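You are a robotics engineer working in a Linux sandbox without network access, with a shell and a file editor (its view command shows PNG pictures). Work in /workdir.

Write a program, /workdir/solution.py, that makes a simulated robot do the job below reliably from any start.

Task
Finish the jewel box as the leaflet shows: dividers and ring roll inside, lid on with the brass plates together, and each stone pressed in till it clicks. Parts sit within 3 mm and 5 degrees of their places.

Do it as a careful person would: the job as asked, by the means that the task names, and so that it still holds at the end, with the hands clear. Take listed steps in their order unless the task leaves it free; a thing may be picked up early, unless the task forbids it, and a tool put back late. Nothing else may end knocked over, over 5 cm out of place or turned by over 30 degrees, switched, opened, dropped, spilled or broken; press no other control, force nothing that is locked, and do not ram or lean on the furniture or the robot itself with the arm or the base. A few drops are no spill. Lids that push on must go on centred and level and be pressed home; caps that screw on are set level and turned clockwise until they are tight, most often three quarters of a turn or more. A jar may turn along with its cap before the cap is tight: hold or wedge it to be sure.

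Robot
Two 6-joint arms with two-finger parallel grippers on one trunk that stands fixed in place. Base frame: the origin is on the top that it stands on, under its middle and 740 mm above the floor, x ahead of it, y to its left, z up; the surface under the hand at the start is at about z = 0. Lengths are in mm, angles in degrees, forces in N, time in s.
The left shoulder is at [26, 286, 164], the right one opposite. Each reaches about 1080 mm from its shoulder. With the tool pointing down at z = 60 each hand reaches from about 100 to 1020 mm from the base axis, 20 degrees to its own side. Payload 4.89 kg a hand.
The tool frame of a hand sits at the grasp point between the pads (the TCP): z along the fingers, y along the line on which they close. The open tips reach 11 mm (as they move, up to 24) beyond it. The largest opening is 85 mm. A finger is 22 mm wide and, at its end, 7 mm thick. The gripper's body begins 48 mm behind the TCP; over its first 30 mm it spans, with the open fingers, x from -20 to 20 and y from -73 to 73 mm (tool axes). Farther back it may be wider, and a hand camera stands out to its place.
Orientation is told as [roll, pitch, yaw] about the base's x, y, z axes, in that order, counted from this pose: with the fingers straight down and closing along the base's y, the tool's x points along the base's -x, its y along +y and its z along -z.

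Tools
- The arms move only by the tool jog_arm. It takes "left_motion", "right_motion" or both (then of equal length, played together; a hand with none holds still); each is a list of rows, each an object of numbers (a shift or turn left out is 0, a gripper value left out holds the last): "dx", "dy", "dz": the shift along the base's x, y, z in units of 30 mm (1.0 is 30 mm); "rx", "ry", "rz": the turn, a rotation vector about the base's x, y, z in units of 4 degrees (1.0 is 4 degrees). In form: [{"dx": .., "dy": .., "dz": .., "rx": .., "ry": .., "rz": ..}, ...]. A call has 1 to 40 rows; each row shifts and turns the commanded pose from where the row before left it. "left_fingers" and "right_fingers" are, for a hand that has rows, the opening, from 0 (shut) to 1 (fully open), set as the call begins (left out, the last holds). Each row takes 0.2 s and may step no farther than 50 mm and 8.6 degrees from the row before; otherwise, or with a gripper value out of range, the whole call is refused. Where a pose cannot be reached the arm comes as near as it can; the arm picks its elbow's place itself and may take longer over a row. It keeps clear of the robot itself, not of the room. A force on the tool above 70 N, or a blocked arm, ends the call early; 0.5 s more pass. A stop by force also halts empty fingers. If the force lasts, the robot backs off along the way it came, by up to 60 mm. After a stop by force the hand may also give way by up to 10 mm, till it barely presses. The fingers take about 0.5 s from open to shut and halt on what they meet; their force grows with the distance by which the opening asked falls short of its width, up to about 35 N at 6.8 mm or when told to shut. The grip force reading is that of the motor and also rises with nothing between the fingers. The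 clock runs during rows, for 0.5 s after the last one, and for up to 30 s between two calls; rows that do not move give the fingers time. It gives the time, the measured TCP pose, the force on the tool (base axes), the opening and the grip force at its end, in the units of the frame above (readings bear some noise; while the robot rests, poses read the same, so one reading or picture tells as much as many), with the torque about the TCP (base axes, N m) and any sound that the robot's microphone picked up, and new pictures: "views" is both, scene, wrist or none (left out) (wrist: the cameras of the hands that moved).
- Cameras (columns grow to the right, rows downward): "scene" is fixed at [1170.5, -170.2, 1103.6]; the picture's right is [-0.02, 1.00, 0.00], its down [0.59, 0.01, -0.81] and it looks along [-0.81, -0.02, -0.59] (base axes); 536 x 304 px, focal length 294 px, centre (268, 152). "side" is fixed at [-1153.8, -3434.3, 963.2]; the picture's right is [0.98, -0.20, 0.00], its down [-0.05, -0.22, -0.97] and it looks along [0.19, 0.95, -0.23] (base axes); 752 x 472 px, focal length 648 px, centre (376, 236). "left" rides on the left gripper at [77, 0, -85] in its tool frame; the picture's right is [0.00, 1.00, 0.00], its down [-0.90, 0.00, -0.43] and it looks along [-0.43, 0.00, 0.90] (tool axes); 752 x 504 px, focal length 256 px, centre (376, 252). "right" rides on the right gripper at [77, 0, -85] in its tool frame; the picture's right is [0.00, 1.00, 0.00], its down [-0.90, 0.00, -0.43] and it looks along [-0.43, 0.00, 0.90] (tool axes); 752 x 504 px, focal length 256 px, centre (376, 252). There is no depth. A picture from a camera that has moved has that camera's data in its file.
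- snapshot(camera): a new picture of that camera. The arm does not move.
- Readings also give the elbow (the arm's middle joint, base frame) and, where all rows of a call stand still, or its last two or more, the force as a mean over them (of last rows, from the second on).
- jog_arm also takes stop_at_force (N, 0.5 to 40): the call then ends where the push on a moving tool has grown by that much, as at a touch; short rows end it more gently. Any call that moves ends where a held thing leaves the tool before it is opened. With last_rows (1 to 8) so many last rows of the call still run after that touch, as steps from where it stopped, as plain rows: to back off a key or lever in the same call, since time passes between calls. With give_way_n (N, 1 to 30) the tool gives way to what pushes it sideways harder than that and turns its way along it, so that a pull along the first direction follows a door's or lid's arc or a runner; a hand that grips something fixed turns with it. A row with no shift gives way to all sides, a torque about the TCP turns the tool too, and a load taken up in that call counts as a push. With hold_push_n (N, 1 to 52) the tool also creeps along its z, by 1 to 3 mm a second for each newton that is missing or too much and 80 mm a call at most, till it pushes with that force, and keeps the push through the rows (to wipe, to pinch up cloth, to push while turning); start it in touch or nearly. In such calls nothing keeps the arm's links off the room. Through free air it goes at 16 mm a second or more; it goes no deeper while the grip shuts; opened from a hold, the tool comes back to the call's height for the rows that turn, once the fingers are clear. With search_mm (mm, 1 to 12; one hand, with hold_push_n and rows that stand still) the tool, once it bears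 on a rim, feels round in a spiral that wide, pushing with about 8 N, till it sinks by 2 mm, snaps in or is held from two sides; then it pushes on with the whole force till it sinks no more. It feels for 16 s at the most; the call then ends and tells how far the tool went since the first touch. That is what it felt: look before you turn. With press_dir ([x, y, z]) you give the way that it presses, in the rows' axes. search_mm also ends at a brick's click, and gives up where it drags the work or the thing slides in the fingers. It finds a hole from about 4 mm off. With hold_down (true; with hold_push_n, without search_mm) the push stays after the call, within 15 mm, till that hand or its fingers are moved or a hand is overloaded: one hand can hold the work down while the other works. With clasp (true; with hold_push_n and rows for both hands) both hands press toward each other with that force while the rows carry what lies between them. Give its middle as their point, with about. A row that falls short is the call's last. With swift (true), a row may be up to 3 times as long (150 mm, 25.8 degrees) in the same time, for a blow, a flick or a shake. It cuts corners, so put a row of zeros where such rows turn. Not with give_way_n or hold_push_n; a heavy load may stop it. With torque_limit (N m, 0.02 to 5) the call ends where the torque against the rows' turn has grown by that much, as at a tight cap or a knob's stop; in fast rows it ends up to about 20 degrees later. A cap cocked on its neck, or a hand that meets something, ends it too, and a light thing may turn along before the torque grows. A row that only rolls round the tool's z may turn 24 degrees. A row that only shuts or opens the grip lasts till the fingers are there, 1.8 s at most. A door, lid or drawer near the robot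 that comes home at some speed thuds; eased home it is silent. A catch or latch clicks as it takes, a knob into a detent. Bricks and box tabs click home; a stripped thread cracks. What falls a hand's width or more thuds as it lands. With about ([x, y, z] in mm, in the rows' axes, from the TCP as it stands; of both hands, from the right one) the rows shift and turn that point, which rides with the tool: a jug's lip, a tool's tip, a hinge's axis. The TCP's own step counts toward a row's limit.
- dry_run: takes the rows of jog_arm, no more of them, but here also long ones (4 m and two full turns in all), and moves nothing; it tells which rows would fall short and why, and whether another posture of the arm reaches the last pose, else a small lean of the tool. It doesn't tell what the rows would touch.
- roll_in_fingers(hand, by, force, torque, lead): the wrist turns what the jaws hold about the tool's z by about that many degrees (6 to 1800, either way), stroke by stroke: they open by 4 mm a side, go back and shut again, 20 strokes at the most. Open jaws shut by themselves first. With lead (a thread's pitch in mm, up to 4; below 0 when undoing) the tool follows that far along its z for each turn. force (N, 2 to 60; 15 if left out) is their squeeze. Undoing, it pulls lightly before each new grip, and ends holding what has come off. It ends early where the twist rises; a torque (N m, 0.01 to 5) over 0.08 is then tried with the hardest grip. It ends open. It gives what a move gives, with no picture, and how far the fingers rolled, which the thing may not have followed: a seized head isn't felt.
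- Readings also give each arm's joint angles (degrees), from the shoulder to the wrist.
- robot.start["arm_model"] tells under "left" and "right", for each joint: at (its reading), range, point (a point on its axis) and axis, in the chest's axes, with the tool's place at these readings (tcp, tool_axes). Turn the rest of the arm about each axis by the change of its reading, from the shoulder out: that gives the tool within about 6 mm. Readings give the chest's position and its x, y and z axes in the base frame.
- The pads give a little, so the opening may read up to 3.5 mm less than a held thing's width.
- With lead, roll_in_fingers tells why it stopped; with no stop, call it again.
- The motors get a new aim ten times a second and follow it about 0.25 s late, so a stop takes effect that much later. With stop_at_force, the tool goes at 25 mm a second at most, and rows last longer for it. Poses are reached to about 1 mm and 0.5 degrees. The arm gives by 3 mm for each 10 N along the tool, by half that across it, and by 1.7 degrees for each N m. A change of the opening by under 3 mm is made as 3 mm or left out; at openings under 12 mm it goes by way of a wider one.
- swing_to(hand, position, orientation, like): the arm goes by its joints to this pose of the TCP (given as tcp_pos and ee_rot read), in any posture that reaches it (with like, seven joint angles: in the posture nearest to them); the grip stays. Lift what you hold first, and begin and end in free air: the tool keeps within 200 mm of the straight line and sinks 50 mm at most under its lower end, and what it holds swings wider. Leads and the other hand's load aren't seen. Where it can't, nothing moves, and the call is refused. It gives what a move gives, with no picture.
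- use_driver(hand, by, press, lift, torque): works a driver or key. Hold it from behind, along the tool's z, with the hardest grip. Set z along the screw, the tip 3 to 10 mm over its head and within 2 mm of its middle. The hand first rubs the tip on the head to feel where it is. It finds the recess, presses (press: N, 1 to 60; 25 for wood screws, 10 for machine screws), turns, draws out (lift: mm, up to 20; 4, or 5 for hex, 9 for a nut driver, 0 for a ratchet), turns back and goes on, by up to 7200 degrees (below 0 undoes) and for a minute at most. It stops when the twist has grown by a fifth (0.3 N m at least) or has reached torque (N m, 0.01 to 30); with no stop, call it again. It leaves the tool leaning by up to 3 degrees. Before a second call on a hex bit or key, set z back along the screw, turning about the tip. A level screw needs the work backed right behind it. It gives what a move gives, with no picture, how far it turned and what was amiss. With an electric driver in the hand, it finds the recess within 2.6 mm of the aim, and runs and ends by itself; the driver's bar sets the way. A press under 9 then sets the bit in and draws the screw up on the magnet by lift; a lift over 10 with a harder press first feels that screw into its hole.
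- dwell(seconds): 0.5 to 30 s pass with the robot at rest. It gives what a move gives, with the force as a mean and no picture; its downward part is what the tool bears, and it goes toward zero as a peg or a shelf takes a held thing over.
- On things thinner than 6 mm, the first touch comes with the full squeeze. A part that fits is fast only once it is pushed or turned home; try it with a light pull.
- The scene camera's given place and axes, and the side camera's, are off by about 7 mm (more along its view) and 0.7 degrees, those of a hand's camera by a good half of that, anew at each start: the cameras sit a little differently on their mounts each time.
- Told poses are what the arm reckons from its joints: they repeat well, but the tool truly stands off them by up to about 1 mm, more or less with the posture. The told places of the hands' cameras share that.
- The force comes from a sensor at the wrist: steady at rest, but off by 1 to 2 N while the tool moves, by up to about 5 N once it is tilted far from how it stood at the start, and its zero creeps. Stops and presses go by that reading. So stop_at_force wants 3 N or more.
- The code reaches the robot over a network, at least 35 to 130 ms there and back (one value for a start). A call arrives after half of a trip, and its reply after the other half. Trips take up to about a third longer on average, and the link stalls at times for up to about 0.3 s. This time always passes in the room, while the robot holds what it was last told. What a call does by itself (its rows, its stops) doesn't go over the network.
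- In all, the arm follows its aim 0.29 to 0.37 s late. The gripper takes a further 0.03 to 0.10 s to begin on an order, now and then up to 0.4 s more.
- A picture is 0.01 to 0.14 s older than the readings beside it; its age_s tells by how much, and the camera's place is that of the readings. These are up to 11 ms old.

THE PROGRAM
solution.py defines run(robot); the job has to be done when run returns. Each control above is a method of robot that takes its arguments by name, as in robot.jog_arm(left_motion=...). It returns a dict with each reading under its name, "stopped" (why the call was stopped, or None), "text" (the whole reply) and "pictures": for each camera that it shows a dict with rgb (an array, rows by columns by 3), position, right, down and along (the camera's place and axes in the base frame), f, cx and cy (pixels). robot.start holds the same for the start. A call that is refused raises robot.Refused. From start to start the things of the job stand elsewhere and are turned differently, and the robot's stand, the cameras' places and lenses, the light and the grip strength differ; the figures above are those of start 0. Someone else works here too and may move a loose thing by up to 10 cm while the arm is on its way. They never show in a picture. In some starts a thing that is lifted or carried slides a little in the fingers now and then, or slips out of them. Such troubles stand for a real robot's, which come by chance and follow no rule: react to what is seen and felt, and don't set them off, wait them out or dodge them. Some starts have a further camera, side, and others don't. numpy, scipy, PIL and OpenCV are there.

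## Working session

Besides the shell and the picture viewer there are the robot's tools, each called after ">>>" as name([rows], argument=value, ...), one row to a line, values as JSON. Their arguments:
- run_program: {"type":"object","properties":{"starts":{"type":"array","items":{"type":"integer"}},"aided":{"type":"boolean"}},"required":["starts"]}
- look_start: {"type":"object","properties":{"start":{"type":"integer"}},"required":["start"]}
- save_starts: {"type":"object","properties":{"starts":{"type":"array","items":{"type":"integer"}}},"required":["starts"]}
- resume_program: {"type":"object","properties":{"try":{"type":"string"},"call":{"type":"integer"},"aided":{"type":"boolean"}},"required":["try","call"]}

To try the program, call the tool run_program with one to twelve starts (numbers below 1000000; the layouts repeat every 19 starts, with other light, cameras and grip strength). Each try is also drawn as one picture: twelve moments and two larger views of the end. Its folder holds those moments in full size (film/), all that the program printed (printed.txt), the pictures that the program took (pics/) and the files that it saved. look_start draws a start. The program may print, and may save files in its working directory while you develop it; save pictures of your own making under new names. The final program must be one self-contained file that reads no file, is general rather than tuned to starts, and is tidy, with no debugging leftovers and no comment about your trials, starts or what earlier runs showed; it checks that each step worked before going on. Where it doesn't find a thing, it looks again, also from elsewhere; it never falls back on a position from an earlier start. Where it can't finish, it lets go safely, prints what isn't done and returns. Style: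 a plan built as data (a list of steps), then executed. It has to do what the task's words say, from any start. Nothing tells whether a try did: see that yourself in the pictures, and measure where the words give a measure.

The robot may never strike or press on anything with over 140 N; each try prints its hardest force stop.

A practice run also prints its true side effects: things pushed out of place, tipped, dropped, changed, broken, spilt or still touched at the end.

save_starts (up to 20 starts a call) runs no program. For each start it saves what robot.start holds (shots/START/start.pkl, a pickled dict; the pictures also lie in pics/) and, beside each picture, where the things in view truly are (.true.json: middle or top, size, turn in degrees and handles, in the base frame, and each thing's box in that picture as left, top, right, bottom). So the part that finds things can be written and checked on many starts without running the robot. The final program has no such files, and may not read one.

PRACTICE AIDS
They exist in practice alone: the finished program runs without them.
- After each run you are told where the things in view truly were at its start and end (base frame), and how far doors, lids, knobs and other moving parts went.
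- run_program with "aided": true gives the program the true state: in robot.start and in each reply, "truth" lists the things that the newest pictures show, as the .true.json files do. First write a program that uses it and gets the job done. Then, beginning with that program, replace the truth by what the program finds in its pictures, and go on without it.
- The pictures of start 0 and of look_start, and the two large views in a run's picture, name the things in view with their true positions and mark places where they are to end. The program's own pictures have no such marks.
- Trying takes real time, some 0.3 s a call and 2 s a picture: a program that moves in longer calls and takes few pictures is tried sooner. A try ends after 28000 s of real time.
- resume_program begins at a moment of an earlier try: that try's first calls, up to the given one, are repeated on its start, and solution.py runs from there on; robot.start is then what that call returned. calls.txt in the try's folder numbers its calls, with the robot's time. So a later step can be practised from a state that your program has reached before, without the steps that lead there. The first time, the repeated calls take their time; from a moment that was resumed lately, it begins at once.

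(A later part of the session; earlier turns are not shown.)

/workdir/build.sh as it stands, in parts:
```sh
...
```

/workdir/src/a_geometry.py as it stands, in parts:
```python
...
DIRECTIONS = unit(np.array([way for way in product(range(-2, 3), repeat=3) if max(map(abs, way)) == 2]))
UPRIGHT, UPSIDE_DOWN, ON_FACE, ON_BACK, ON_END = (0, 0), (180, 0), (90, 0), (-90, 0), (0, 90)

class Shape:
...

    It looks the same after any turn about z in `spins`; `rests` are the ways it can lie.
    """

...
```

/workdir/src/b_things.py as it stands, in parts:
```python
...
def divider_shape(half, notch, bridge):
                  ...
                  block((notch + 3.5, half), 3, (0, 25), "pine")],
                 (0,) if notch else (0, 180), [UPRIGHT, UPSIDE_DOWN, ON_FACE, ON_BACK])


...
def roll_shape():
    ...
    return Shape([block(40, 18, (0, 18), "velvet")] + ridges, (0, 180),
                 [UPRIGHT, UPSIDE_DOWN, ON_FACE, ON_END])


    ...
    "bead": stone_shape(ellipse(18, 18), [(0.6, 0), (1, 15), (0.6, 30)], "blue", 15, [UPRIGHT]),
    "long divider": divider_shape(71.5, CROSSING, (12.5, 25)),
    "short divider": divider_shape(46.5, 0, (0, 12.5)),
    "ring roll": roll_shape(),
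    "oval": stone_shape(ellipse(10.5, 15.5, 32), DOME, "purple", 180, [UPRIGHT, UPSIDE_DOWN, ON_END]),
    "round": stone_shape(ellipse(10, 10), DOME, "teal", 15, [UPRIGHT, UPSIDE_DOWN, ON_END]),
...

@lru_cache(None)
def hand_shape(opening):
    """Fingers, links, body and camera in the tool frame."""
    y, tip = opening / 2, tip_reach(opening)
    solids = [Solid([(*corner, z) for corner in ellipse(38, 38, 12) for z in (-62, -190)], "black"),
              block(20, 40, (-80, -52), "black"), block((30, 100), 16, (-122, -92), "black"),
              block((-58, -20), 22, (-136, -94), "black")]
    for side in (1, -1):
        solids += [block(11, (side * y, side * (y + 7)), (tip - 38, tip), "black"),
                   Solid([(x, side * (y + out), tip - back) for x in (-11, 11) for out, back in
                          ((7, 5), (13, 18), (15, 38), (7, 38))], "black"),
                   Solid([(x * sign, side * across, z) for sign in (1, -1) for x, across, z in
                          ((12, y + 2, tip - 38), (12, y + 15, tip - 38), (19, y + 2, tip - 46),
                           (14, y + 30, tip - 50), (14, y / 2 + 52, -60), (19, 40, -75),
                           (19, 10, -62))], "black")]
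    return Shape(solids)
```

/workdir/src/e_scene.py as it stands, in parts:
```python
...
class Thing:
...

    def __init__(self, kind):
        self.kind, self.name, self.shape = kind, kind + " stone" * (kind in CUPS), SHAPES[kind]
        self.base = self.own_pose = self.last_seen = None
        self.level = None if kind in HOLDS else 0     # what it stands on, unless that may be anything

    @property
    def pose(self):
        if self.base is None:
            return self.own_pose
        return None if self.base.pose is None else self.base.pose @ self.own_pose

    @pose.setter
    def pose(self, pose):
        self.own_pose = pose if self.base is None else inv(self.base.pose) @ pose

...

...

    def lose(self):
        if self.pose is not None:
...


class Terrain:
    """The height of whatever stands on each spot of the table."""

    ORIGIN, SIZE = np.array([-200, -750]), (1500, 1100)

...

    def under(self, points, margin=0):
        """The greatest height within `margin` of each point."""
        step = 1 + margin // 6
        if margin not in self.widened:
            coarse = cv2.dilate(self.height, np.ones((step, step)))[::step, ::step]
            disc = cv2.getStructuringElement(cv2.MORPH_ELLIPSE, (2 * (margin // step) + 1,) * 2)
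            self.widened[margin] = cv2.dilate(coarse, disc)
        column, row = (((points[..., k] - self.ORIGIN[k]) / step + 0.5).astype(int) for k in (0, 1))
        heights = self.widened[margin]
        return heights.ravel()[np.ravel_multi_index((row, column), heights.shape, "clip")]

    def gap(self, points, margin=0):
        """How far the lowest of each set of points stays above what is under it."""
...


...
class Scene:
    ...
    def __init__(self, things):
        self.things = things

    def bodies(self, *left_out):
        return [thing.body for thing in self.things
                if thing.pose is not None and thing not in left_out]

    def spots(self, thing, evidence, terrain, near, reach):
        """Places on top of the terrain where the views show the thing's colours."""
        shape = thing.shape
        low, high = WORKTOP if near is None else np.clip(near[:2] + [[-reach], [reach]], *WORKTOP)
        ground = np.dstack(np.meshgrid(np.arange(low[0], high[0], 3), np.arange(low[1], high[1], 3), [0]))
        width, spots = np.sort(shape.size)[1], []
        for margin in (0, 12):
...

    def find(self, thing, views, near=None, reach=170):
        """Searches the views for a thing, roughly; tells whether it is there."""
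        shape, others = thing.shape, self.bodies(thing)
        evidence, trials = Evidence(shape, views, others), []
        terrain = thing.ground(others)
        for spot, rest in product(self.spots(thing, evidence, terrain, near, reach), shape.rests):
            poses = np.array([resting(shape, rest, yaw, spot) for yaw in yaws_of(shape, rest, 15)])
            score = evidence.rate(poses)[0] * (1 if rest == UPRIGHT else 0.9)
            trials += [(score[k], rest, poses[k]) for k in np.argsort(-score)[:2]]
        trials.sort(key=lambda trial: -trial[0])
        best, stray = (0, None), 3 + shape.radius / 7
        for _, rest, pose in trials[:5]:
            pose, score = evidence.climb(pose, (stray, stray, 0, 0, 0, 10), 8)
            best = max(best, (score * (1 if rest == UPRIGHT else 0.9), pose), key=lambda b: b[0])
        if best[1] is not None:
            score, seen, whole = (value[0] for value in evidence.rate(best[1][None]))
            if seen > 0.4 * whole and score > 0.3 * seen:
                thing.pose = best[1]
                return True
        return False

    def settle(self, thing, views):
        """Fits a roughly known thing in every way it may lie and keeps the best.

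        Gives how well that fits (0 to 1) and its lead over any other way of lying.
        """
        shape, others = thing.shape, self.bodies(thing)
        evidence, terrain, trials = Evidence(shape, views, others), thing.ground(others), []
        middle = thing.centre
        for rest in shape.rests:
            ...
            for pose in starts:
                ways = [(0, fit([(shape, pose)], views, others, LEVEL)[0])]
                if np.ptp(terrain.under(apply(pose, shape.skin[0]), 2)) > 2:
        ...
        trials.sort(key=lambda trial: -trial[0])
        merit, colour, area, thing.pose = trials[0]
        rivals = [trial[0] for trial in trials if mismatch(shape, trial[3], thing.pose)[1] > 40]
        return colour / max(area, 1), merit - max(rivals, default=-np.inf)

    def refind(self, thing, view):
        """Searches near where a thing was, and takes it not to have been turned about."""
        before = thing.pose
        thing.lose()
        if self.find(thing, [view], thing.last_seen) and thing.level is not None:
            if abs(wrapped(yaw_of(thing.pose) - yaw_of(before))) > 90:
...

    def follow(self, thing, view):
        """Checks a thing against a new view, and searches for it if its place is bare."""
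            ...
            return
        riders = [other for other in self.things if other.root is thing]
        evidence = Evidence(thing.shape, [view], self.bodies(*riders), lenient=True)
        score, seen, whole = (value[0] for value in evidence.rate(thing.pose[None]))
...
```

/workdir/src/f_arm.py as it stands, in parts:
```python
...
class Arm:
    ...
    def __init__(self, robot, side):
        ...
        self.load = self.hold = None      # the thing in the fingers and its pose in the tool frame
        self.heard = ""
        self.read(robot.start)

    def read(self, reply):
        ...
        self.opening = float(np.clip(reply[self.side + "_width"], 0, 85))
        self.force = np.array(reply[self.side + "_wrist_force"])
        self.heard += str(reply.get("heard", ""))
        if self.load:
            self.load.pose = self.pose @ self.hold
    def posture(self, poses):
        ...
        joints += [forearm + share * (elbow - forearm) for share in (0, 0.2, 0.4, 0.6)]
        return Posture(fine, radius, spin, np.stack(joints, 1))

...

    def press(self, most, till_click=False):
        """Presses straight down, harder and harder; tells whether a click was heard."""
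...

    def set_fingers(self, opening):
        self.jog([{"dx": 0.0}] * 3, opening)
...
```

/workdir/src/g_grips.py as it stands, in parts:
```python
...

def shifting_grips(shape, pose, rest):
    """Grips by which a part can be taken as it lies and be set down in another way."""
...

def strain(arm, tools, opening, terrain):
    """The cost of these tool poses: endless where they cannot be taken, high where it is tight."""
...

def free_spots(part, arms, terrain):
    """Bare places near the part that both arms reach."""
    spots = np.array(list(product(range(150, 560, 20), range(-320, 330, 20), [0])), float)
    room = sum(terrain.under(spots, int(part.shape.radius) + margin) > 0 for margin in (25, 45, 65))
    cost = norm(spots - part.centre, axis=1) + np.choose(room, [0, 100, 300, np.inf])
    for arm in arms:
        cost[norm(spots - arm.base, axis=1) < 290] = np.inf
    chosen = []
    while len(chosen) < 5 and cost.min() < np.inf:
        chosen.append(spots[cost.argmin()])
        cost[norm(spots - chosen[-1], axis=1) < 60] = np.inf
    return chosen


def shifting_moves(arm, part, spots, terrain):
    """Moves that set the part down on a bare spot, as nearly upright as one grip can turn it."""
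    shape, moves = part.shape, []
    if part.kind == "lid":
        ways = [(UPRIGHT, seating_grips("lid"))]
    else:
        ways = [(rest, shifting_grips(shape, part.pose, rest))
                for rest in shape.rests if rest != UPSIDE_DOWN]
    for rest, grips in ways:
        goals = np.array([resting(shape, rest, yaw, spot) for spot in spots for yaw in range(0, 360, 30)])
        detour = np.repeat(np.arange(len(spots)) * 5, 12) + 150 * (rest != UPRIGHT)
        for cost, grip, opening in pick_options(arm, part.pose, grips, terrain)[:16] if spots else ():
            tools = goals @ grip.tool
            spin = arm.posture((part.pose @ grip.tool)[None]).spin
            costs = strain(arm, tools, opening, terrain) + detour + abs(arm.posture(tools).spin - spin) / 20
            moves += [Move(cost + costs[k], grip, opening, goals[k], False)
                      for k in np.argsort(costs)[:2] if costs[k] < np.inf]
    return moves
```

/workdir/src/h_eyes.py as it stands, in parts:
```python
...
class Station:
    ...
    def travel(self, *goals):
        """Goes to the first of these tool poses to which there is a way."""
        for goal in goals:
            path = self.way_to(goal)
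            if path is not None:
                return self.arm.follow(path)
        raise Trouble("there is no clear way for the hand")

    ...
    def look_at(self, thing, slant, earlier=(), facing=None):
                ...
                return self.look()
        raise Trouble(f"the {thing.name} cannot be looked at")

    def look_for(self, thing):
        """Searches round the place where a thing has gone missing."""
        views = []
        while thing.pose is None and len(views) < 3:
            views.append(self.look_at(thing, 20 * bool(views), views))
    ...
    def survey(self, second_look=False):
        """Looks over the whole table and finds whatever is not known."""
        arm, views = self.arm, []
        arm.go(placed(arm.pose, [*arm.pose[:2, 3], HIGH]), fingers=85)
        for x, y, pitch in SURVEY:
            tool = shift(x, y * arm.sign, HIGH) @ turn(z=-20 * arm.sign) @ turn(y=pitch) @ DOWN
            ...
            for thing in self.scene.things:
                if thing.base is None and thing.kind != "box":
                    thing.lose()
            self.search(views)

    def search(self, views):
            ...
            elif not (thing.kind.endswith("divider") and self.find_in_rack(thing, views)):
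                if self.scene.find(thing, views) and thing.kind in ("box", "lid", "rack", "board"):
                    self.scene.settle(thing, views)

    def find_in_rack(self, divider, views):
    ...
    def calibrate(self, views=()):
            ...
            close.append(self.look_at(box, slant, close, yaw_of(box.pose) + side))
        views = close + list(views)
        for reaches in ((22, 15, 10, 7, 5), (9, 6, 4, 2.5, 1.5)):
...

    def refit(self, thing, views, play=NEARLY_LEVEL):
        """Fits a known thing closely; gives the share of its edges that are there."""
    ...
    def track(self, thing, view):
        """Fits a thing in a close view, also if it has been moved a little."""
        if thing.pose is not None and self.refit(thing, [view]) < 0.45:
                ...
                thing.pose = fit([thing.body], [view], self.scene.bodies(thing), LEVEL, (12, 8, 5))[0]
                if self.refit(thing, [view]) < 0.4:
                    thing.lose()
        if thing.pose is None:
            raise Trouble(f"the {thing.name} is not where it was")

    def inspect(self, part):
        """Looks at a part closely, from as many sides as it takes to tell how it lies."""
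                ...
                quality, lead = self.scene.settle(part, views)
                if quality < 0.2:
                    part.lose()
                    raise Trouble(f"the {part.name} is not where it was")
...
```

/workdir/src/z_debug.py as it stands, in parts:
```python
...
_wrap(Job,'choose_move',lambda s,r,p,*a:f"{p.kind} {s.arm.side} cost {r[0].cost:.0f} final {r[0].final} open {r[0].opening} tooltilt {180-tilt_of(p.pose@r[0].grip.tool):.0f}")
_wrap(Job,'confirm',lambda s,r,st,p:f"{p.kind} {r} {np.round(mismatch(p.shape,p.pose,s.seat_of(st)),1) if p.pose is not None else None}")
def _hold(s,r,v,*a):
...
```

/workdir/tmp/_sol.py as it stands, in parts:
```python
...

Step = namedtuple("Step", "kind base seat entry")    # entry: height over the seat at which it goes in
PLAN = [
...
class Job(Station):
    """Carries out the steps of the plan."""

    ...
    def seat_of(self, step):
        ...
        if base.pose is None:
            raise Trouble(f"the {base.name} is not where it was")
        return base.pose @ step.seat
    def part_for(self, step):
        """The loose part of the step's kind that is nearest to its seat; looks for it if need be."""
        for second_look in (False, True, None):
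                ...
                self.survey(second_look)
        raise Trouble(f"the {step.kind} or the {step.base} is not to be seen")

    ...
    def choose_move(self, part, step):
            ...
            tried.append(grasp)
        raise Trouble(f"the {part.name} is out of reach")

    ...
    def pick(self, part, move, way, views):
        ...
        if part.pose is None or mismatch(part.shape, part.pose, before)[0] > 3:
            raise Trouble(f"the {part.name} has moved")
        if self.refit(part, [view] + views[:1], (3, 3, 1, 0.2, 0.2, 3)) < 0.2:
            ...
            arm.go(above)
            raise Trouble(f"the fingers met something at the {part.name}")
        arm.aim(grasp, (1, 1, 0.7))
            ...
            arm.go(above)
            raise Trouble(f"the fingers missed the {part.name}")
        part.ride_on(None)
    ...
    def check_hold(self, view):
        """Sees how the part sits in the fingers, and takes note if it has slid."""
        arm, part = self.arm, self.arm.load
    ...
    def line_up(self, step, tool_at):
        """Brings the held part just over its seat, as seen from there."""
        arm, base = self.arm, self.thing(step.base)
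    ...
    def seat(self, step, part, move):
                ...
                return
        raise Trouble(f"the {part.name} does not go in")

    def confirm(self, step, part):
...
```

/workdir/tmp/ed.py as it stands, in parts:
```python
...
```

```bash
cd /workdir/tmp; python - <<'E'
from ed import *
# rests, in order of how few regrips they are from upright
sub('a_geometry.py','UPRIGHT, UPSIDE_DOWN, ON_FACE, ON_BACK, ON_END = (0, 0), (180, 0), (90, 0), (-90, 0), (0, 90)',
 'UPRIGHT, UPSIDE_DOWN, ON_FACE, ON_BACK = (0, 0), (180, 0), (90, 0), (-90, 0)\nON_END, ON_OTHER_END = (0, 90), (0, -90)')
sub('a_geometry.py','''`rests` are the ways it can lie.
''','''`rests` are the ways it can lie,
    those first from which it is soonest set upright.
''')
sub('b_things.py','(0,) if notch else (0, 180), [UPRIGHT, UPSIDE_DOWN, ON_FACE, ON_BACK])','(0,) if notch else (0, 180),\n                 [UPRIGHT, ON_END, ON_OTHER_END, ON_FACE, ON_BACK, UPSIDE_DOWN])')
sub('b_things.py','[UPRIGHT, UPSIDE_DOWN, ON_FACE, ON_END]','[UPRIGHT, ON_END, ON_FACE, UPSIDE_DOWN]')
sub('b_things.py','[UPRIGHT, UPSIDE_DOWN, ON_END]','[UPRIGHT, ON_END, UPSIDE_DOWN]',0)

# things
cut('e_scene.py','    def __init__(self, kind):','    @property\n    def pose','''    def __init__(self, kind):
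        self.kind, self.name, self.shape = kind, kind + " stone" * (kind in CUPS), SHAPES[kind]
        self.base = self.own_pose = self.last_pose = None
        self.level = None if kind in HOLDS else 0     # what it stands on, unless that may be anything
        self.missing = False                          # lost, and not yet looked for

''')
cut('e_scene.py','    def lose(self):','\n\nclass Terrain','''    @property
    def last_seen(self):
        return apply(self.last_pose, self.shape.centre)

    def lose(self):
        if self.pose is not None:
            self.last_pose, self.missing = self.pose, True
        self.base = self.own_pose = None
''')
sub('e_scene.py','''        self.things = things
''','''        self.things = things
        self.mirages = []      # kinds and places at which a closer look showed nothing

    def riders(self, thing):
        return [other for other in self.things if other.root is thing and other is not thing]

    def doubt(self, thing):
        """Gives up a thing's place, and distrusts that place from now on."""
        if thing.pose is not None:
            self.mirages.append((thing.kind, thing.centre))
        thing.lose()
''')
cut('e_scene.py','    def find(self, thing, views','    def settle(','''    def find(self, thing, views, near=None, reach=170):
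        """Searches the views for a thing, roughly; tells whether it is there."""
        shape, others = thing.shape, self.bodies(thing)
        evidence, trials = Evidence(shape, views, others), []
        for spot in self.spots(thing, evidence, thing.ground(others), near, reach):
            doubted = any(kind == thing.kind and norm(place - spot) < 30 for kind, place in self.mirages)
            for rest in shape.rests:
                worth = (1 if rest == UPRIGHT else 0.9) * (0.3 if doubted else 1)
                poses = np.array([resting(shape, rest, yaw, spot) for yaw in yaws_of(shape, rest, 15)])
                score = worth * evidence.rate(poses)[0]
                trials += [(score[k], worth, poses[k]) for k in np.argsort(-score)[:2]]
        trials.sort(key=lambda trial: -trial[0])
        best, stray = (0, None), 3 + shape.radius / 7
        for _, worth, pose in trials[:5]:
            pose, score = evidence.climb(pose, (stray, stray, 0, 0, 0, 10), 8)
            best = max(best, (worth * score, pose), key=lambda trial: trial[0])
        pose = best[1]
        if pose is None:
            return False
        score, seen, whole = (value[0] for value in evidence.rate(pose[None]))
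        if seen < 0.4 * whole or score < 0.3 * seen:
            return False
        if thing.level is not None and thing.last_pose is not None:    # shoved, but not turned about
            if abs(wrapped(yaw_of(pose) - yaw_of(thing.last_pose))) > 90:
                pose = nudged(pose, [0, 0, 0, 0, 0, 180], shape.centre)
        thing.pose, thing.missing = pose, False
        return True

''')
cut('e_scene.py','    def refind(','    def follow(','''    def refind(self, thing, view):
        self.doubt(thing)
        self.find(thing, [view], thing.last_seen)

''')
sub('e_scene.py','''        riders = [other for other in self.things if other.root is thing]
        evidence = Evidence(thing.shape, [view], self.bodies(*riders), lenient=True)''','''        evidence = Evidence(thing.shape, [view], self.bodies(thing, *self.riders(thing)), lenient=True)''')
sub('e_scene.py','''        merit, colour, area, thing.pose = trials[0]
''','''        merit, colour, area, pose = trials[0]
        thing.pose = fit([(shape, pose)], views, others, LEVEL, (2.5, 1.5, 1.5))[0]
''')

# arm
sub('f_arm.py','''@lru_cache(None)
def outline_points''','''class OutOfReach(Trouble):
    """This arm cannot get there: the other one may."""


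@lru_cache(None)
def outline_points''')
sub('f_arm.py','''        return Posture(fine''','''        joints += [elbow - aside * self.sign * left for aside in (70, 140, 180)]
        return Posture(fine''')
sub('f_arm.py','''        self.heard = ""
        self.read''','''        self.clicked = False              # whether the last sound was of a stone going home
        self.read''')
sub('f_arm.py','''        self.force = np.array(reply[self.side + "_wrist_force"])
        self.heard += str(reply.get("heard", ""))
''','''        heard = str(reply.get("heard"))
        if "snap" in heard or "pop" in heard:
            self.clicked = heard.rfind("snap") > heard.rfind("pop")
''')
cut('f_arm.py','    def press(self','    def set_fingers','''    def press(self, *forces):
        """Presses straight down with each force in turn, till a click is heard."""
        for force in forces:
            if not self.clicked:
                self.feel(shift(z=-force / 3 - 14) @ self.pose, force, 1.5)

    def draw_back(self, distance):
        """Moves back along the fingers."""
        self.jog(rows_of(paced(np.array([self.pose, self.pose @ shift(z=-distance)]), 20, 8)))

''')

# grips
cut('g_grips.py','def shifting_grips','def strain','''@lru_cache(None)
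def dense_points(shape):
    return np.vstack([solid.skin(max(0.7, shape.radius / 40))[0] for solid in shape.solids])


def shifting_grips(shape, pose, goal):
    """Grips by which a part can be taken as it lies and be set down as in the goal."""
    cloud, ups, grips = dense_points(shape), np.array([pose[2, :3], goal[2, :3]]), []
    lowest = (cloud @ ups.T).min(0) + (1.5, -2.5 if tilt_of(goal) < 1 else 0.5)
    closings = [turn(z=yaw) for yaw in range(0, 360, 15 if len(shape.spins) > 4 else 90)]
    for closing in closings + [turn(x=90), turn(x=-90)] * int(shape.radius > 40):
        across = cloud @ closing[:3, 1]
        width = np.ptp(across)
        if width > 81 or (abs(ups @ closing[:3, 1]) > (0.5, 0.1)).any():
            continue
        faces = cloud[across > across.max() - 0.8], cloud[across < across.min() + 0.8]
        for lean in range(0, 360, 15):
            frame = shift(*shape.centre) @ closing @ turn(y=lean) @ DOWN
            tilts = np.degrees(np.arccos(np.clip(-ups @ frame[:3, 2], -1, 1)))
            if tilts.max() > (76 if shape.radius > 40 else 56):
                continue
            pads, best = [apply(inv(frame), face) for face in faces], (0, None)
            for offset in (0, 1.5, -1.5, 3, -3, 6, -6) + (25, -25) * int(shape.radius > 40):
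                tips = np.array(list(product((offset - 11, offset + 11), span(width / 2 + 9), [0])))
                depth = min(12, *((apply(frame, tips) @ ups.T).min(0) - lowest) / np.cos(np.radians(tilts)))
                covered = min(((abs(pad[:, 0] - offset) < 11) & (pad[:, 2] < depth)).mean() for pad in pads)
                covered = min(1, covered * max(1, np.ptp(pads[0][:, 0]) / 22)) - abs(offset) / 150
                if covered > best[0]:
                    best = covered, frame @ shift(offset, 0, depth - tip_reach(width))
            if best[0] > 0.25:
                grips.append(Grip(best[1], width, 60 * (1 - best[0]) + (tilts ** 2).sum() / 200 + width / 4))
    return grips


''')
cut('g_grips.py','def free_spots','','''def free_spots(part, arms, terrain):
    """Bare places near the part that both arms reach, the best first."""
    spots = np.array(list(product(range(130, 560, 15), range(-330, 340, 15), [0])), float)
    reach = int(part.shape.radius)
    crowding = sum(terrain.under(spots, reach + margin) > 0 for margin in (8, 25, 45, 65))
    cost = norm(spots - part.centre, axis=1) + np.choose(crowding, [0, 100, 300, 900, np.inf])
    for arm in arms:
        cost += 8 * np.maximum(300 - norm(spots - arm.base, axis=1), 0)
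    chosen = []
    while len(chosen) < 6 and cost.min() < np.inf:
        chosen.append(spots[cost.argmin()])
        cost[norm(spots - chosen[-1], axis=1) < 60] = np.inf
    return chosen


def ways_to_lie(shape, spots):
    """For each way of lying, the best first: a cost, and the poses on all spots."""
    for rank, rest in enumerate(shape.rests if spots else ()):
        poses = np.array([resting(shape, rest, yaw, spot) for spot in spots for yaw in range(0, 360, 30)])
        spins = shape.spins[::1 + len(shape.spins) // 12] if rest not in (UPRIGHT, UPSIDE_DOWN) else [0]
        yield 200 + 150 * rank, [poses @ turn(z=spin) for spin in spins]


def put_options(arm, tools, width, spin, terrain):
    """(cost, tool pose) for those of these poses at which the arm can let go, cheapest first."""
    drop = np.maximum(0.5 - apply(tools, hand_shape(round(width)).points)[..., 2].min(1), 0)
    tools = tools + drop[:, None, None] * (shift(z=1) - shift())
    costs = (strain(arm, tools, min(width + 10, 85), terrain) + np.where(drop < 4.5, 3 * drop, np.inf) +
             abs(arm.posture(tools).spin - spin) / 20 + np.linspace(0, 30, len(tools)))
    return [(costs[k], tools[k]) for k in np.argsort(costs) if costs[k] < np.inf]


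def shifting_moves(arm, part, goals, terrain):
    """Moves that set the part down in one of these poses, which all have the same side up."""
    grips = seating_grips("lid") if part.kind == "lid" else shifting_grips(part.shape, part.pose, goals[0])
    moves = []
    for cost, grip, opening in pick_options(arm, part.pose, grips, terrain)[:16]:
        spin = arm.posture((part.pose @ grip.tool)[None]).spin
        moves += [Move(cost + more, grip, opening, tool @ inv(grip.tool), False)
                  for more, tool in put_options(arm, goals @ grip.tool, grip.width, spin, terrain)[:3]]
    return moves


def moves_for(arm, part, seat, spots, terrain):
    """The arm's moves that bring a part to its seat, and then those to a better place; the best first."""
    if tilt_of(part.pose) < 6:
        yield from sorted(seating_moves(arm, part, seat, terrain), key=lambda move: move.cost)[:40]
    for detour, variants in ways_to_lie(part.shape, spots):
        moves = [move._replace(cost=move.cost + detour)
                 for goals in variants for move in shifting_moves(arm, part, goals, terrain)]
        yield from sorted(moves, key=lambda move: move.cost)[:20]
''')

# eyes
sub('h_eyes.py','raise Trouble("there is no clear way for the hand")','raise OutOfReach("there is no clear way for the hand")')
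sub('h_eyes.py','raise Trouble(f"the {thing.name} cannot be looked at")','raise OutOfReach(f"the {thing.name} cannot be looked at")')
sub('h_eyes.py','''        """Goes to the first of these tool poses to which there is a way."""
        for goal in goals:
            path = self.way_to(goal)
            if path is not None:
                return self.arm.follow(path)
''','''        """Goes to the first of these tool poses to which there is a way, and gives that pose."""
        terrain = self.terrain()
        for goal in goals:
            path = self.way_to(goal, terrain=terrain)
            if path is not None:
                self.arm.follow(path)
                return goal
''')
sub('h_eyes.py','''        views = []
        while thing.pose is None and len(views) < 3:''','''        views, thing.missing = [], False
        while thing.pose is None and len(views) < 3:''')
sub('h_eyes.py','''                if thing.base is None and thing.kind != "box":
                    thing.lose()
''','''                if thing.base is None and thing.kind != "box":
                    thing.own_pose = None
''')
sub('h_eyes.py','''                if self.scene.find(thing, views) and thing.kind in ("box", "lid", "rack", "board"):
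                    self.scene.settle(thing, views)''','''                if self.scene.find(thing, views) and thing.kind in ("box", "lid", "rack", "board"):
                    if thing.level is None or thing.last_pose is None:
                        self.scene.settle(thing, views)''')
cut('h_eyes.py','        views = close + list(views)','    def refit','''        views, things = close + list(views), [box] if box.base is None else [box.base, box]
        for reaches in ((22, 15, 10, 7, 5), (9, 6, 4, 2.5, 1.5)):
            if box.pose is None:
                raise Trouble("the box is not where it was")
            poses = fit([thing.body for thing in things], views, self.scene.bodies(*things), LEVEL,
                        reaches, calibrate=True)
            things[0].pose = poses[0]
        if box.base is None and not self.scene.riders(box):
            self.scene.settle(box, views)
        self.arm.calibrated = True

''')
sub('h_eyes.py','''                if quality < 0.2:
                    part.lose()''','''                if quality < 0.2:
                    self.scene.doubt(part)''')
sub('h_eyes.py','''                if self.refit(thing, [view]) < 0.4:
                    thing.lose()''','''                if self.refit(thing, [view]) < 0.4:
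                    self.scene.doubt(thing)''')
E
cat > ../src/i_job.py <<'E'


# ---------------------------------------------------------------- the job

Step = namedtuple("Step", "kind base seat entry")    # entry: height over the seat at which it goes in
PLAN = [
    Step("short divider", "box", shift(CROSSING, 0, FLOOR) @ turn(z=90), RIM - FLOOR),
    Step("long divider", "box", shift(0, 0, FLOOR), RIM - FLOOR),
    Step("ring roll", "box", shift(26.5, 25, FLOOR), RIM - FLOOR),
    Step("lid", "box", shift(0, 0, LID_FOOT), RIM - LID_FOOT),
    *[Step(kind, "lid", shift(x, y, LID_TOP), 4.5) for kind, cups in CUPS.items() for x, y in cups],
]
ATTEMPTS = 12


class Job(Station):
    """Carries out the steps of the plan."""

    def __init__(self, robot):
        super().__init__(robot)
        self.setbacks = (Trouble, robot.Refused)
        self.seated = []

    def seat_of(self, step):
        base = self.thing(step.base)
        if base.pose is None:
            raise Trouble(f"the {base.name} is not where it was")
        return base.pose @ step.seat

    def part_for(self, step):
        """The loose part of the step's kind that is nearest to its seat; looks for it if need be."""
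        for second_look in (False, True, None):
            parts = [thing for thing in self.scene.things if thing.kind == step.kind and
                     thing not in self.seated and thing.pose is not None]
            if parts and self.thing(step.base).pose is not None:
                return min(parts, key=lambda part: norm(part.centre - self.seat_of(step)[:3, 3]))
            if second_look is not None:
                self.survey(second_look)
        raise Trouble(f"the {step.kind} or the {step.base} is not to be seen")

    def moves(self, arm, part, step):
        terrain = self.terrain(part)
        return moves_for(arm, part, self.seat_of(step), free_spots(part, self.arms, terrain), terrain)

    def choose_arm(self, part, step, shunned):
        def cost(arm):
            move = next(self.moves(arm, part, step), None)
            return (move.cost if move else 1500) + 70 * (arm is not self.arm) + 500 * shunned.count(arm)

        self.use(min(self.arms, key=cost))
        if not self.arm.calibrated:
            self.calibrate()

    def choose_move(self, part, step):
        """The best move that the robot says it can make, and the way to its start."""
        arm, terrain = self.arm, self.terrain()
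        for move in self.moves(arm, part, step):
            grasp, put = part.pose @ move.grip.tool, move.goal @ move.grip.tool
            way = arm.route(self.above(part, move), terrain, opening=move.opening)
            if way is None:
                continue
            carry = arm.route(shift(z=50) @ put, terrain, shift(z=25) @ grasp, move.grip.width)
            if carry is not None and arm.reaches(np.array([*way[::4], way[-1], grasp,
                                                           *carry[::4], carry[-1], put])):
                return move, way
        raise OutOfReach(f"the {part.name} is out of reach")

    @staticmethod
    def above(part, move):
        return part.pose @ move.grip.tool @ shift(z=-(22 + part.shape.size[2]))

    def pick(self, part, move, way, views):
        arm = self.arm
        arm.follow(way, fingers=move.opening)
        before = part.pose
        view = self.look()
        if (part.pose is None or mismatch(part.shape, part.pose, before)[0] > 3 or
                self.refit(part, [view] + views[:1], (3, 3, 1, 0.2, 0.2, 3)) < 0.2):
            raise Trouble(f"the {part.name} has moved")
        grasp, above = part.pose @ move.grip.tool, self.above(part, move)
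        arm.aim(above, (1, 1, 3))
        if arm.feel(grasp, 8, 5):
            arm.go(above)
            raise Trouble(f"the fingers met something at the {part.name}")
        arm.aim(grasp, (1, 1, 0.7))
        off = (inv(arm.pose) @ grasp)[:3, 3]
        arm.set_fingers(0)
        if abs(arm.opening - move.grip.width) > 3:
            arm.set_fingers(move.opening)
            arm.go(above)
            raise Trouble(f"the fingers missed the {part.name}")
        part.ride_on(None)
        arm.load, arm.hold = part, shift(off[0], 0, off[2]) @ inv(move.grip.tool)
        arm.go(shift(z=18) @ arm.pose, 12)

    def check_hold(self, view):
        """Sees how the part sits in the fingers, and takes note if it has slid."""
        arm, part = self.arm, self.arm.load
        shape, others, held = part.shape, self.scene.bodies(part), view.tool @ arm.hold
        evidence, swivels = Evidence(shape, [view], others), part.kind == "lid"

        def trial(start, play, reaches):
            pose = fit([(shape, start)], [view], others, play, reaches, view.tool)[0]
            support, length = edge_support(shape, pose, [view], others)
            colour, area = evidence.agreement(pose)
            return support / max(length, 1) + 0.5 * colour / max(area, 1), pose

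        merit, pose = trial(held, (0.2, 0.2, 0.1, 0.05, 0.1, 0.1), (2, 1.5))
        slides = [shift(x) @ turn(y=lean) for x in (0, 4, -4) for lean in (0, 9, -9)]
        slides += [turn(z=angle) for angle in (6, -6, 12, -12)] * swivels
        best, slid = max((trial(view.tool @ slide @ arm.hold, (2, 0.3, 1.5, 0.3, 4, 4 if swivels else 0.3),
                                (6, 4, 2.5, 1.5)) for slide in slides), key=lambda trial: trial[0])
        self.debug = (round(merit, 2), round(best, 2), inv(view.tool) @ slid, arm.hold)
        arm.hold = inv(view.tool) @ (slid if best > merit + 0.15 else pose)
        part.pose = arm.pose @ arm.hold

    def set_down(self):
        """Sets the held part down on a bare spot, as nearly upright as the grip allows."""
        arm, part, terrain = self.arm, self.arm.load, self.terrain()
        spin, tools = arm.posture(arm.pose[None]).spin, []
        for _, variants in ways_to_lie(part.shape, free_spots(part, self.arms, terrain)):
            options = [option for goals in variants
                       for option in put_options(arm, goals @ inv(arm.hold), arm.opening, spin, terrain)]
            tools += [tool for _, tool in sorted(options, key=lambda option: option[0])[:12]]
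        goal = shift(z=-20) @ self.travel(*(shift(z=20) @ tool for tool in tools)) @ arm.hold
        self.check_hold(self.look())
        arm.aim(shift(z=8) @ goal @ inv(arm.hold), (3, 3, 3))
        arm.feel(shift(z=-6) @ goal @ inv(arm.hold), 4, 1.5)
        arm.release(arm.opening + 10)
        arm.draw_back(45)

    def line_up(self, step, tool_at):
        """Brings the held part just over its seat, as seen from there."""
        arm, base = self.arm, self.thing(step.base)
        height = max(step.entry + 14, 32)
        for _ in range(4):
            tool = tool_at(height)
            spots = [tool]
            if step.kind == "lid":     # the lid would hide the box
                back = 135 - apply(inv(tool) @ base.pose, base.shape.points)[:, 0].max()
                spots = [tool @ shift(-back, aside) for aside in (0, 110, -110)] + spots
            self.travel(*spots)
            view = self.look()
            self.check_hold(view)
            if not self.track(base, view):
                self.look_for(base)
            elif norm((tool_at(height) - tool)[:3, 3]) < 8:
                if step.kind == "lid":
                    self.travel(tool_at(height))
                return arm.aim(tool_at(step.entry + 3))
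        raise Trouble(f"the {base.name} is not seen clearly")

    def lower(self, step, tool_at):
        """Lowers the held part into its seat and presses it; tells whether it went in."""
        arm = self.arm

        def sunk():
            return (arm.pose - tool_at(0))[2, 3] < (6 if step.kind.endswith("divider") else 3)

        if step.kind == "ring roll":
            return not arm.feel(release_pose(step.kind, tool_at(0), arm.opening, self.terrain()), 5, 2)
        arm.feel(tool_at(-6), 6, 2)
        if not sunk():
            arm.search()
        if sunk() and not step.kind.endswith("divider"):
            arm.press(18)
        return arm.clicked or sunk()

    def seat(self, step, part, move):
        arm = self.arm
        spin = inv(self.seat_of(step)) @ move.goal
        spin = turn(z=min(part.shape.spins, key=lambda angle: abs(wrapped(angle - yaw_of(spin)))))

        def tool_at(height):
            return shift(z=height) @ self.seat_of(step) @ spin @ inv(arm.hold)

        for _ in range(3):
            self.line_up(step, tool_at)
            if self.lower(step, tool_at):
                arm.release(arm.opening + 9)
                part.pose = self.seat_of(step) @ spin
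                arm.go(shift(z=step.entry + 30) @ arm.pose, 25)
                return
        raise Trouble(f"the {part.name} does not go in")

    def lid_sits(self, lid):
        """Looks whether the lid lies level and fully down; from then on the box goes with it."""
        box, views = self.thing("box"), []
        lid.pose = box.pose @ shift(z=LID_FOOT)
        for slant in (12, 45):
            views.append(self.look_at(lid, slant, views))
        if lid.pose is None:
            return False
        lid.pose = fit([lid.body], views, self.scene.bodies(lid, box), LEVEL, (18, 12, 8, 5))[0]
        if self.refit(lid, views, FREE) < 0.4 or tilt_of(lid.pose) > 1.6 or abs(lid.pose[2, 3] - LID_FOOT) > 2:
            return False
        lid.pose, lid.level = shift(*lid.pose[:2, 3], LID_FOOT) @ turn(z=yaw_of(lid.pose)), LID_FOOT
        box.base, box.own_pose, box.missing = lid, shift(z=-LID_FOOT), False
        return True

    def sits(self, step, part):
        """Looks whether the part sits where it belongs."""
        base = self.thing(step.base)
        if step.kind == "lid":
            return self.lid_sits(part)
        part.pose = placed(part.pose, [*part.pose[:2, 3], self.seat_of(step)[2, 3]])
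        part.ride_on(base)
        view = self.look_at(part, 12)
        if not self.track(base, view):
            raise Trouble(f"the {base.name} is not where it was")
        if self.refit(part, [view], (5, 5, 1, 1, 1, 5)) > 0.3:
            distance, angle = mismatch(part.shape, part.pose, self.seat_of(step))
            if distance < 2.6 and angle < (8 if step.kind in CUPS else 4.5):
                return True
        part.ride_on(None)
        return False

    def click_in(self, stone):
        """Presses on a stone in its cup with the shut fingers."""
        arm = self.arm
        top = shift(*stone.centre) @ shift(z=stone.shape.size[2] / 2 + tip_reach(0) + 6)
        tools = np.array([top @ turn(z=yaw) @ DOWN for yaw in range(0, 360, 30)])
        spins = arm.posture(np.array([arm.pose, *tools])).spin
        costs = strain(arm, tools, 0, self.terrain()) + abs(spins[1:] - spins[0]) / 20
        arm.set_fingers(0)
        arm.aim(self.travel(*tools[np.argsort(costs)]))
        arm.press(22, 32, 40)
        arm.draw_back(30)

    def is_home(self, step, part):
        """Makes sure of a part that is at its seat: by sight, and a stone by its click."""
        if not self.arm.clicked:
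            if not self.sits(step, part):
                return False
            if step.kind not in CUPS:
                return True
            self.click_in(part)
        if self.arm.clicked:
            part.base, part.own_pose = self.thing(step.base), step.seat
        return self.arm.clicked

    def attempt(self, step, shunned):
        """Brings the step's part to its seat, or a stage nearer; gives the part once it is home."""
        for thing in self.scene.things:
            if thing.missing and thing.pose is None:
                self.look_for(thing)
        if self.arm.load:
            self.set_down()
        part = self.part_for(step)
        if not self.arm.clicked:
            self.choose_arm(part, step, shunned)
            views = self.inspect(part)
            seat = placed(self.seat_of(step), [*self.seat_of(step)[:2, 3], part.pose[2, 3]])
            if np.less(mismatch(part.shape, part.pose, seat), (3, 10)).all() and self.is_home(step, part):
                return part
            move, way = self.choose_move(part, step)
            self.pick(part, move, way, views)
            if not move.final:
                return self.set_down()
            self.seat(step, part, move)
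        return part if self.is_home(step, part) else None

    def perform(self, step):
        """Tries a step till it has worked; tells whether it has."""
        shunned = []
        for arm in self.arms:
            arm.clicked = False
        for _ in range(ATTEMPTS):
            try:
                part = self.attempt(step, shunned)
            except self.setbacks as trouble:
                print(f"{step.kind}: {trouble}")
                if isinstance(trouble, OutOfReach):
                    shunned.append(self.arm)
            else:
                if part:
                    self.seated.append(part)
                    return True
        return False

    def withdraw(self):
        """Sets down whatever is still held and takes the hand away from the work."""
        arm = self.arm
        try:
            if arm.load:
                self.set_down()
        except self.setbacks:
            if arm.load:
                arm.feel(shift(z=-arm.pose[2, 3]) @ arm.pose, 5)
                arm.release(arm.opening + 10)
        try:
            arm.swing(20 * arm.sign)
        except self.setbacks as trouble:
            print("Withdrawing:", trouble)


def run(robot):
    job, not_done = Job(robot), []
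    for step in PLAN:
        blocked = any(earlier.base == "box" for earlier in not_done)
        if blocked or not job.perform(step):
            not_done.append(step)
    job.withdraw()
    print("Not done: " + ", ".join(step.kind for step in not_done) if not_done else "The box is finished.")
E
python - <<'E'
from ed import *
sub('h_eyes.py','''        """Fits a thing in a close view, also if it has been moved a little."""''','''        """Fits a thing in a close view, also if it has been moved a little; tells whether it is there."""''')
sub('h_eyes.py','''        if thing.pose is None:
            raise Trouble(f"the {thing.name} is not where it was")

    def inspect''','''        return thing.pose is not None

    def inspect''')
sub('h_eyes.py','''        arm, views = self.arm, []
        arm.go(placed''','''        arm, views = self.arm, []
        self.use(arm)
        arm.go(placed''')
sub('z_debug.py','''_wrap(Job,'confirm',lambda s,r,st,p:f"{p.kind} {r} {np.round(mismatch(p.shape,p.pose,s.seat_of(st)),1) if p.pose is not None else None}")''',
'''_wrap(Job,'sits',lambda s,r,st,p:f"{p.kind} {r} {np.round(mismatch(p.shape,p.pose,s.seat_of(st)),1) if p.pose is not None and s.thing(st.base).pose is not None else None}")
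_wrap(Job,'perform',lambda s,r,st:f"{st.kind} {r} ==========")
_wrap(Job,'set_down',lambda s,r:f"tooltilt {180-tilt_of(s.arm.pose):.0f}")
_wrap(Job,'click_in',lambda s,r,p:f"{s.arm.clicked}")
_DROP={}
_lu=Job.line_up
def _drop(s,step,tool_at):
    if _DROP.get(step.kind):
        h,tw=_DROP[step.kind].pop(0); p=s.arm.load; sp=free_spots(p,s.arms,s.terrain())[0]
        t=s.travel(*[shift(sp[0],sp[1],h)@turn(z=y)@turn(*tw)@DOWN for y in (0,60,-60,120,-120,180)]); _log('SABOTAGE',p.kind)
        s.arm.release(s.arm.opening+30); p.lose(); raise Trouble('dropped on purpose')
    return _lu(s,step,tool_at)
Job.line_up=_drop''')
E
cd ..; ./build.sh
cat > tmp/t_plan.py <<'E'
from lib import *
np.set_printoptions(suppress=True,precision=1,linewidth=200)
S=load(); r=Rec(S,(12,9)); j=job_at(S,r,33)
p=[t for t in j.scene.things if t.kind=='oval' and t.base is None][0]; print(p.centre,S.tilt_of(p.pose),[t for t in r.truth[33] if 'oval' in t['name']])
for a in j.arms:
    t=time.time(); ms=list(j.moves(a,p,S.PLAN[5])); print(a.side,len(ms),[round(m.cost) for m in ms[:8]],time.time()-t)
E
cd tmp; OMP_NUM_THREADS=1 python t_plan.py;  grep -A12 "confirm oval" ../runs/012_start9/log.txt | cut -c1-170
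```

```text
1905 ../solution.py
[ 135.3 -136.6    3.8] 173.98591977509966 [{'name': 'oval stone', 'centre': [313.0, 85.0, 60.0], 'size': [22.0, 32.0, 16.0], 'yaw': -7.0, 'tilt': 0, 'foot_top_z': [52.0, 68.0]}, {'name': 'oval stone', 'centre': [135.0, -136.0, 12.0], 'size': [22.0, 32.0, 16.0], 'yaw': -83.0, 'tilt': 18, 'foot_top_z': [0.0, 25.0]}]
left 0 [] 0.1302204132080078
right 0 [] 0.06964707374572754
[163 p31 t234] confirm oval True [0.8 1.9]
[166 p32 t238] settle oval v1 [ 1.   79.74] [135.3, -136.6, 4.2] y96.9 T174.0 ERR [0.3, -0.6, -7.8] y-0.1 trueT18
[169 p33 t240] settle oval v2 [ 0.96 97.78] [133.9, -136.7, 12.2] y101.4 T22.9 ERR [-1.1, -0.7, 0.2] y4.4 trueT18
[169 p33 t240] PRINT oval: the oval stone is out of reach
[185 p37 t278] calibrate right [ 0.53  2.29 -1.91  0.58  0.01  0.  ] [366.9, 75.6, 20.6] y171.1 T0.0 ERR [-0.1, -0.4, -0.4] y0.1 trueT0
[188 p38 t282] settle oval v1 [ 1.   93.35] [134.3, -136.1, 5.5] y96.6 T174.1 ERR [-0.7, -0.1, -6.5] y-0.4 trueT18
[191 p39 t284] settle oval v2 [ 0.96 87.07] [135.8, -136.1, 6.8] y97.5 T172.4 ERR [0.8, -0.1, -5.2] y0.5 trueT18
[191 p39 t284] PRINT oval: the oval stone is out of reach
[194 p40 t287] settle oval v1 [  1.   112.56] [134.7, -136.3, 5.7] y96.9 T173.1 ERR [-0.3, -0.3, -6.3] y-0.1 trueT18
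[197 p41 t290] settle oval v2 [ 0.96 80.31] [136.2, -136.0, 6.7] y97.1 T173.0 ERR [1.2, -0.0, -5.3] y0.1 trueT18
[197 p41 t290] PRINT oval: the oval stone is out of reach
[203 p42 t311] settle oval v1 [ 1.   76.72] [135.7, -136.6, 4.1] y97.3 T173.7 ERR [0.7, -0.6, -7.9] y0.3 trueT18
[206 p43 t314] settle oval v2 [  0.94 146.83] [133.9, -136.6, 12.5] y101.4 T23.3 ERR [-1.1, -0.6, 0.5] y4.4 trueT18
```

```bash
cd /workdir/tmp; python - <<'E'
from ed import *
cut('e_scene.py','    def under(self','    def gap(','''    def under(self, points, margin=0):
        """The greatest height within `margin` of each point; the least, if that is negative."""
        step = 1 + abs(margin) // 6
        if margin not in self.widened:
            coarse = cv2.dilate(self.height, np.ones((step, step)))[::step, ::step]
            disc = cv2.getStructuringElement(cv2.MORPH_ELLIPSE, (2 * (abs(margin) // step) + 1,) * 2)
            self.widened[margin] = (cv2.dilate if margin > 0 else cv2.erode)(coarse, disc)
        column, row = (((points[..., k] - self.ORIGIN[k]) / step + 0.5).astype(int) for k in (0, 1))
        heights = self.widened[margin]
        return heights.ravel()[np.ravel_multi_index((row, column), heights.shape, "clip")]

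''')
cut('e_scene.py','                ways = [(0, fit(','        rivals =','''                ways = [(LEVEL, pose)]
                if np.ptp(terrain.under(apply(pose, shape.skin[0]), 3)) > 2:
                    ways.append((FREE, evidence.climb(pose, (3, 3, 2 + shape.radius / 8, 12, 12, 5), 8)[0]))
                for play, pose in ways:
                    pose = fit([(shape, pose)], views, others, play)[0]
                    skin = apply(pose, shape.skin[0])
                    afloat = max(terrain.gap(skin, 2), -terrain.gap(skin, -3), 1) - 1
                    colour, area = evidence.agreement(pose)
                    merit = (colour + 3 * edge_support(shape, pose, views, others)[0] -
                             (0.02 * (play is FREE) + 0.06 * afloat) * area)
                    trials.append((merit, colour, area, play, pose))
        trials.sort(key=lambda trial: -trial[0])
        merit, colour, area, play, pose = trials[0]
        thing.pose = fit([(shape, pose)], views, others, play, (2.5, 1.5, 1.5))[0]
''')
sub('e_scene.py','mismatch(shape, trial[3], thing.pose)','mismatch(shape, trial[-1], pose)')
E
cat > t_a.py <<'E'
from lib import *
np.set_printoptions(suppress=True,precision=1,linewidth=200)
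S=load(); r=Rec(S,(12,9)); ims=[]
for a in (32,38,40,42,44):
    sc=r.scene(a); p=[t for t in sc.things if t.kind=='oval' and t.base is None][0]; vs=[]
    for no in (a,a+1):
        vs.append(r.view(no)); q=sc.settle(p,vs); print(no,np.round(q,2),np.array(err(S,'oval',p.pose,r.truth[no])))
    if a<40: ims+=[overlay(S,v,[p.body],sc.bodies(p),k=5,crop=36) for v in vs]
save('a.png',grid(ims,4))
E
OMP_NUM_THREADS=1 python t_a.py
```

```text
32 [ 1.  95.9] [  0.8   3.    0.2 178.   18. ]
33 [  1.  597.5] [ 0.5  0.6 -0.9 22.4 18. ]
38 [ 1.  42.6] [  0.4   4.2  -0.  177.4  18. ]
39 [  1.  393.1] [ 0.8  1.5  0.  17.4 18. ]
40 [  1.  170.1] [  0.2   4.2   0.2 176.3  18. ]
41 [  1.  456.6] [ 0.5  1.2  0.7 17.7 18. ]
42 [  1.  119.6] [  1.    2.5   0.4 178.5  18. ]
43 [  1.  838.2] [ 0.3  1.2 -0.5 20.5 18. ]
44 [ 1.  86.7] [  0.6   2.8   0.1 177.4  18. ]
45 [  1.  749.3] [ 0.3  1.1 -1.1 20.5 18. ]
```

View /workdir/tmp/a.png

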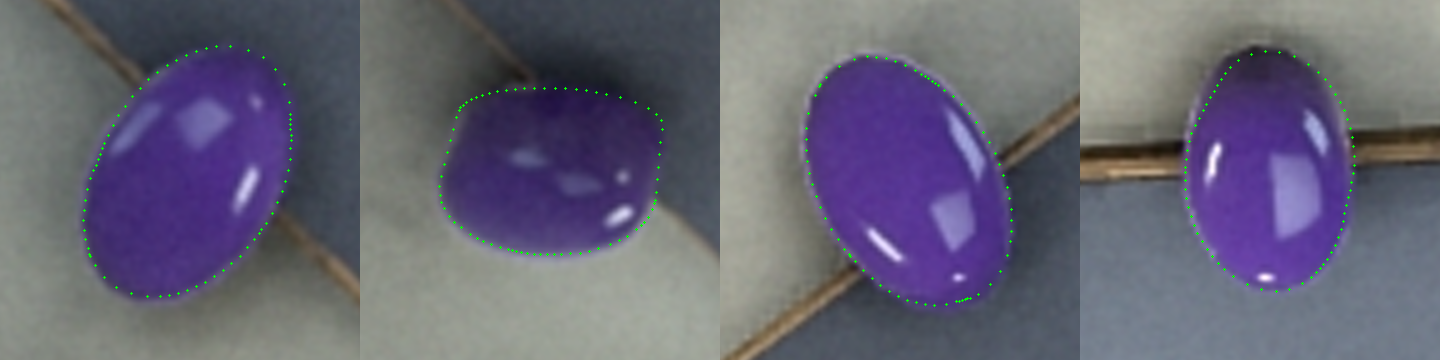

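```bash
cd /workdir; ./build.sh; cat > tmp/sum.sh <<'E'
#!/bin/sh
# sum.sh RUN : the notable lines of each start's log
for d in /workdir/runs/$1_start*; do echo "== $d $(grep END $d/log.txt)"; grep -E "PRINT|REFUSED|Traceback|Error|SLID|search_mm|click_in|SABO|set_down|final False|sits.*False" $d/log.txt | sed -e 's/held:.*ERR/E/' -e "s/jog {'hold_push_n.*-1\]}/SEARCH/" | cut -c1-${2:-150} | head -${3:-25}; done
E
chmod +x tmp/sum.sh
```

```text
1908 ../solution.py
```

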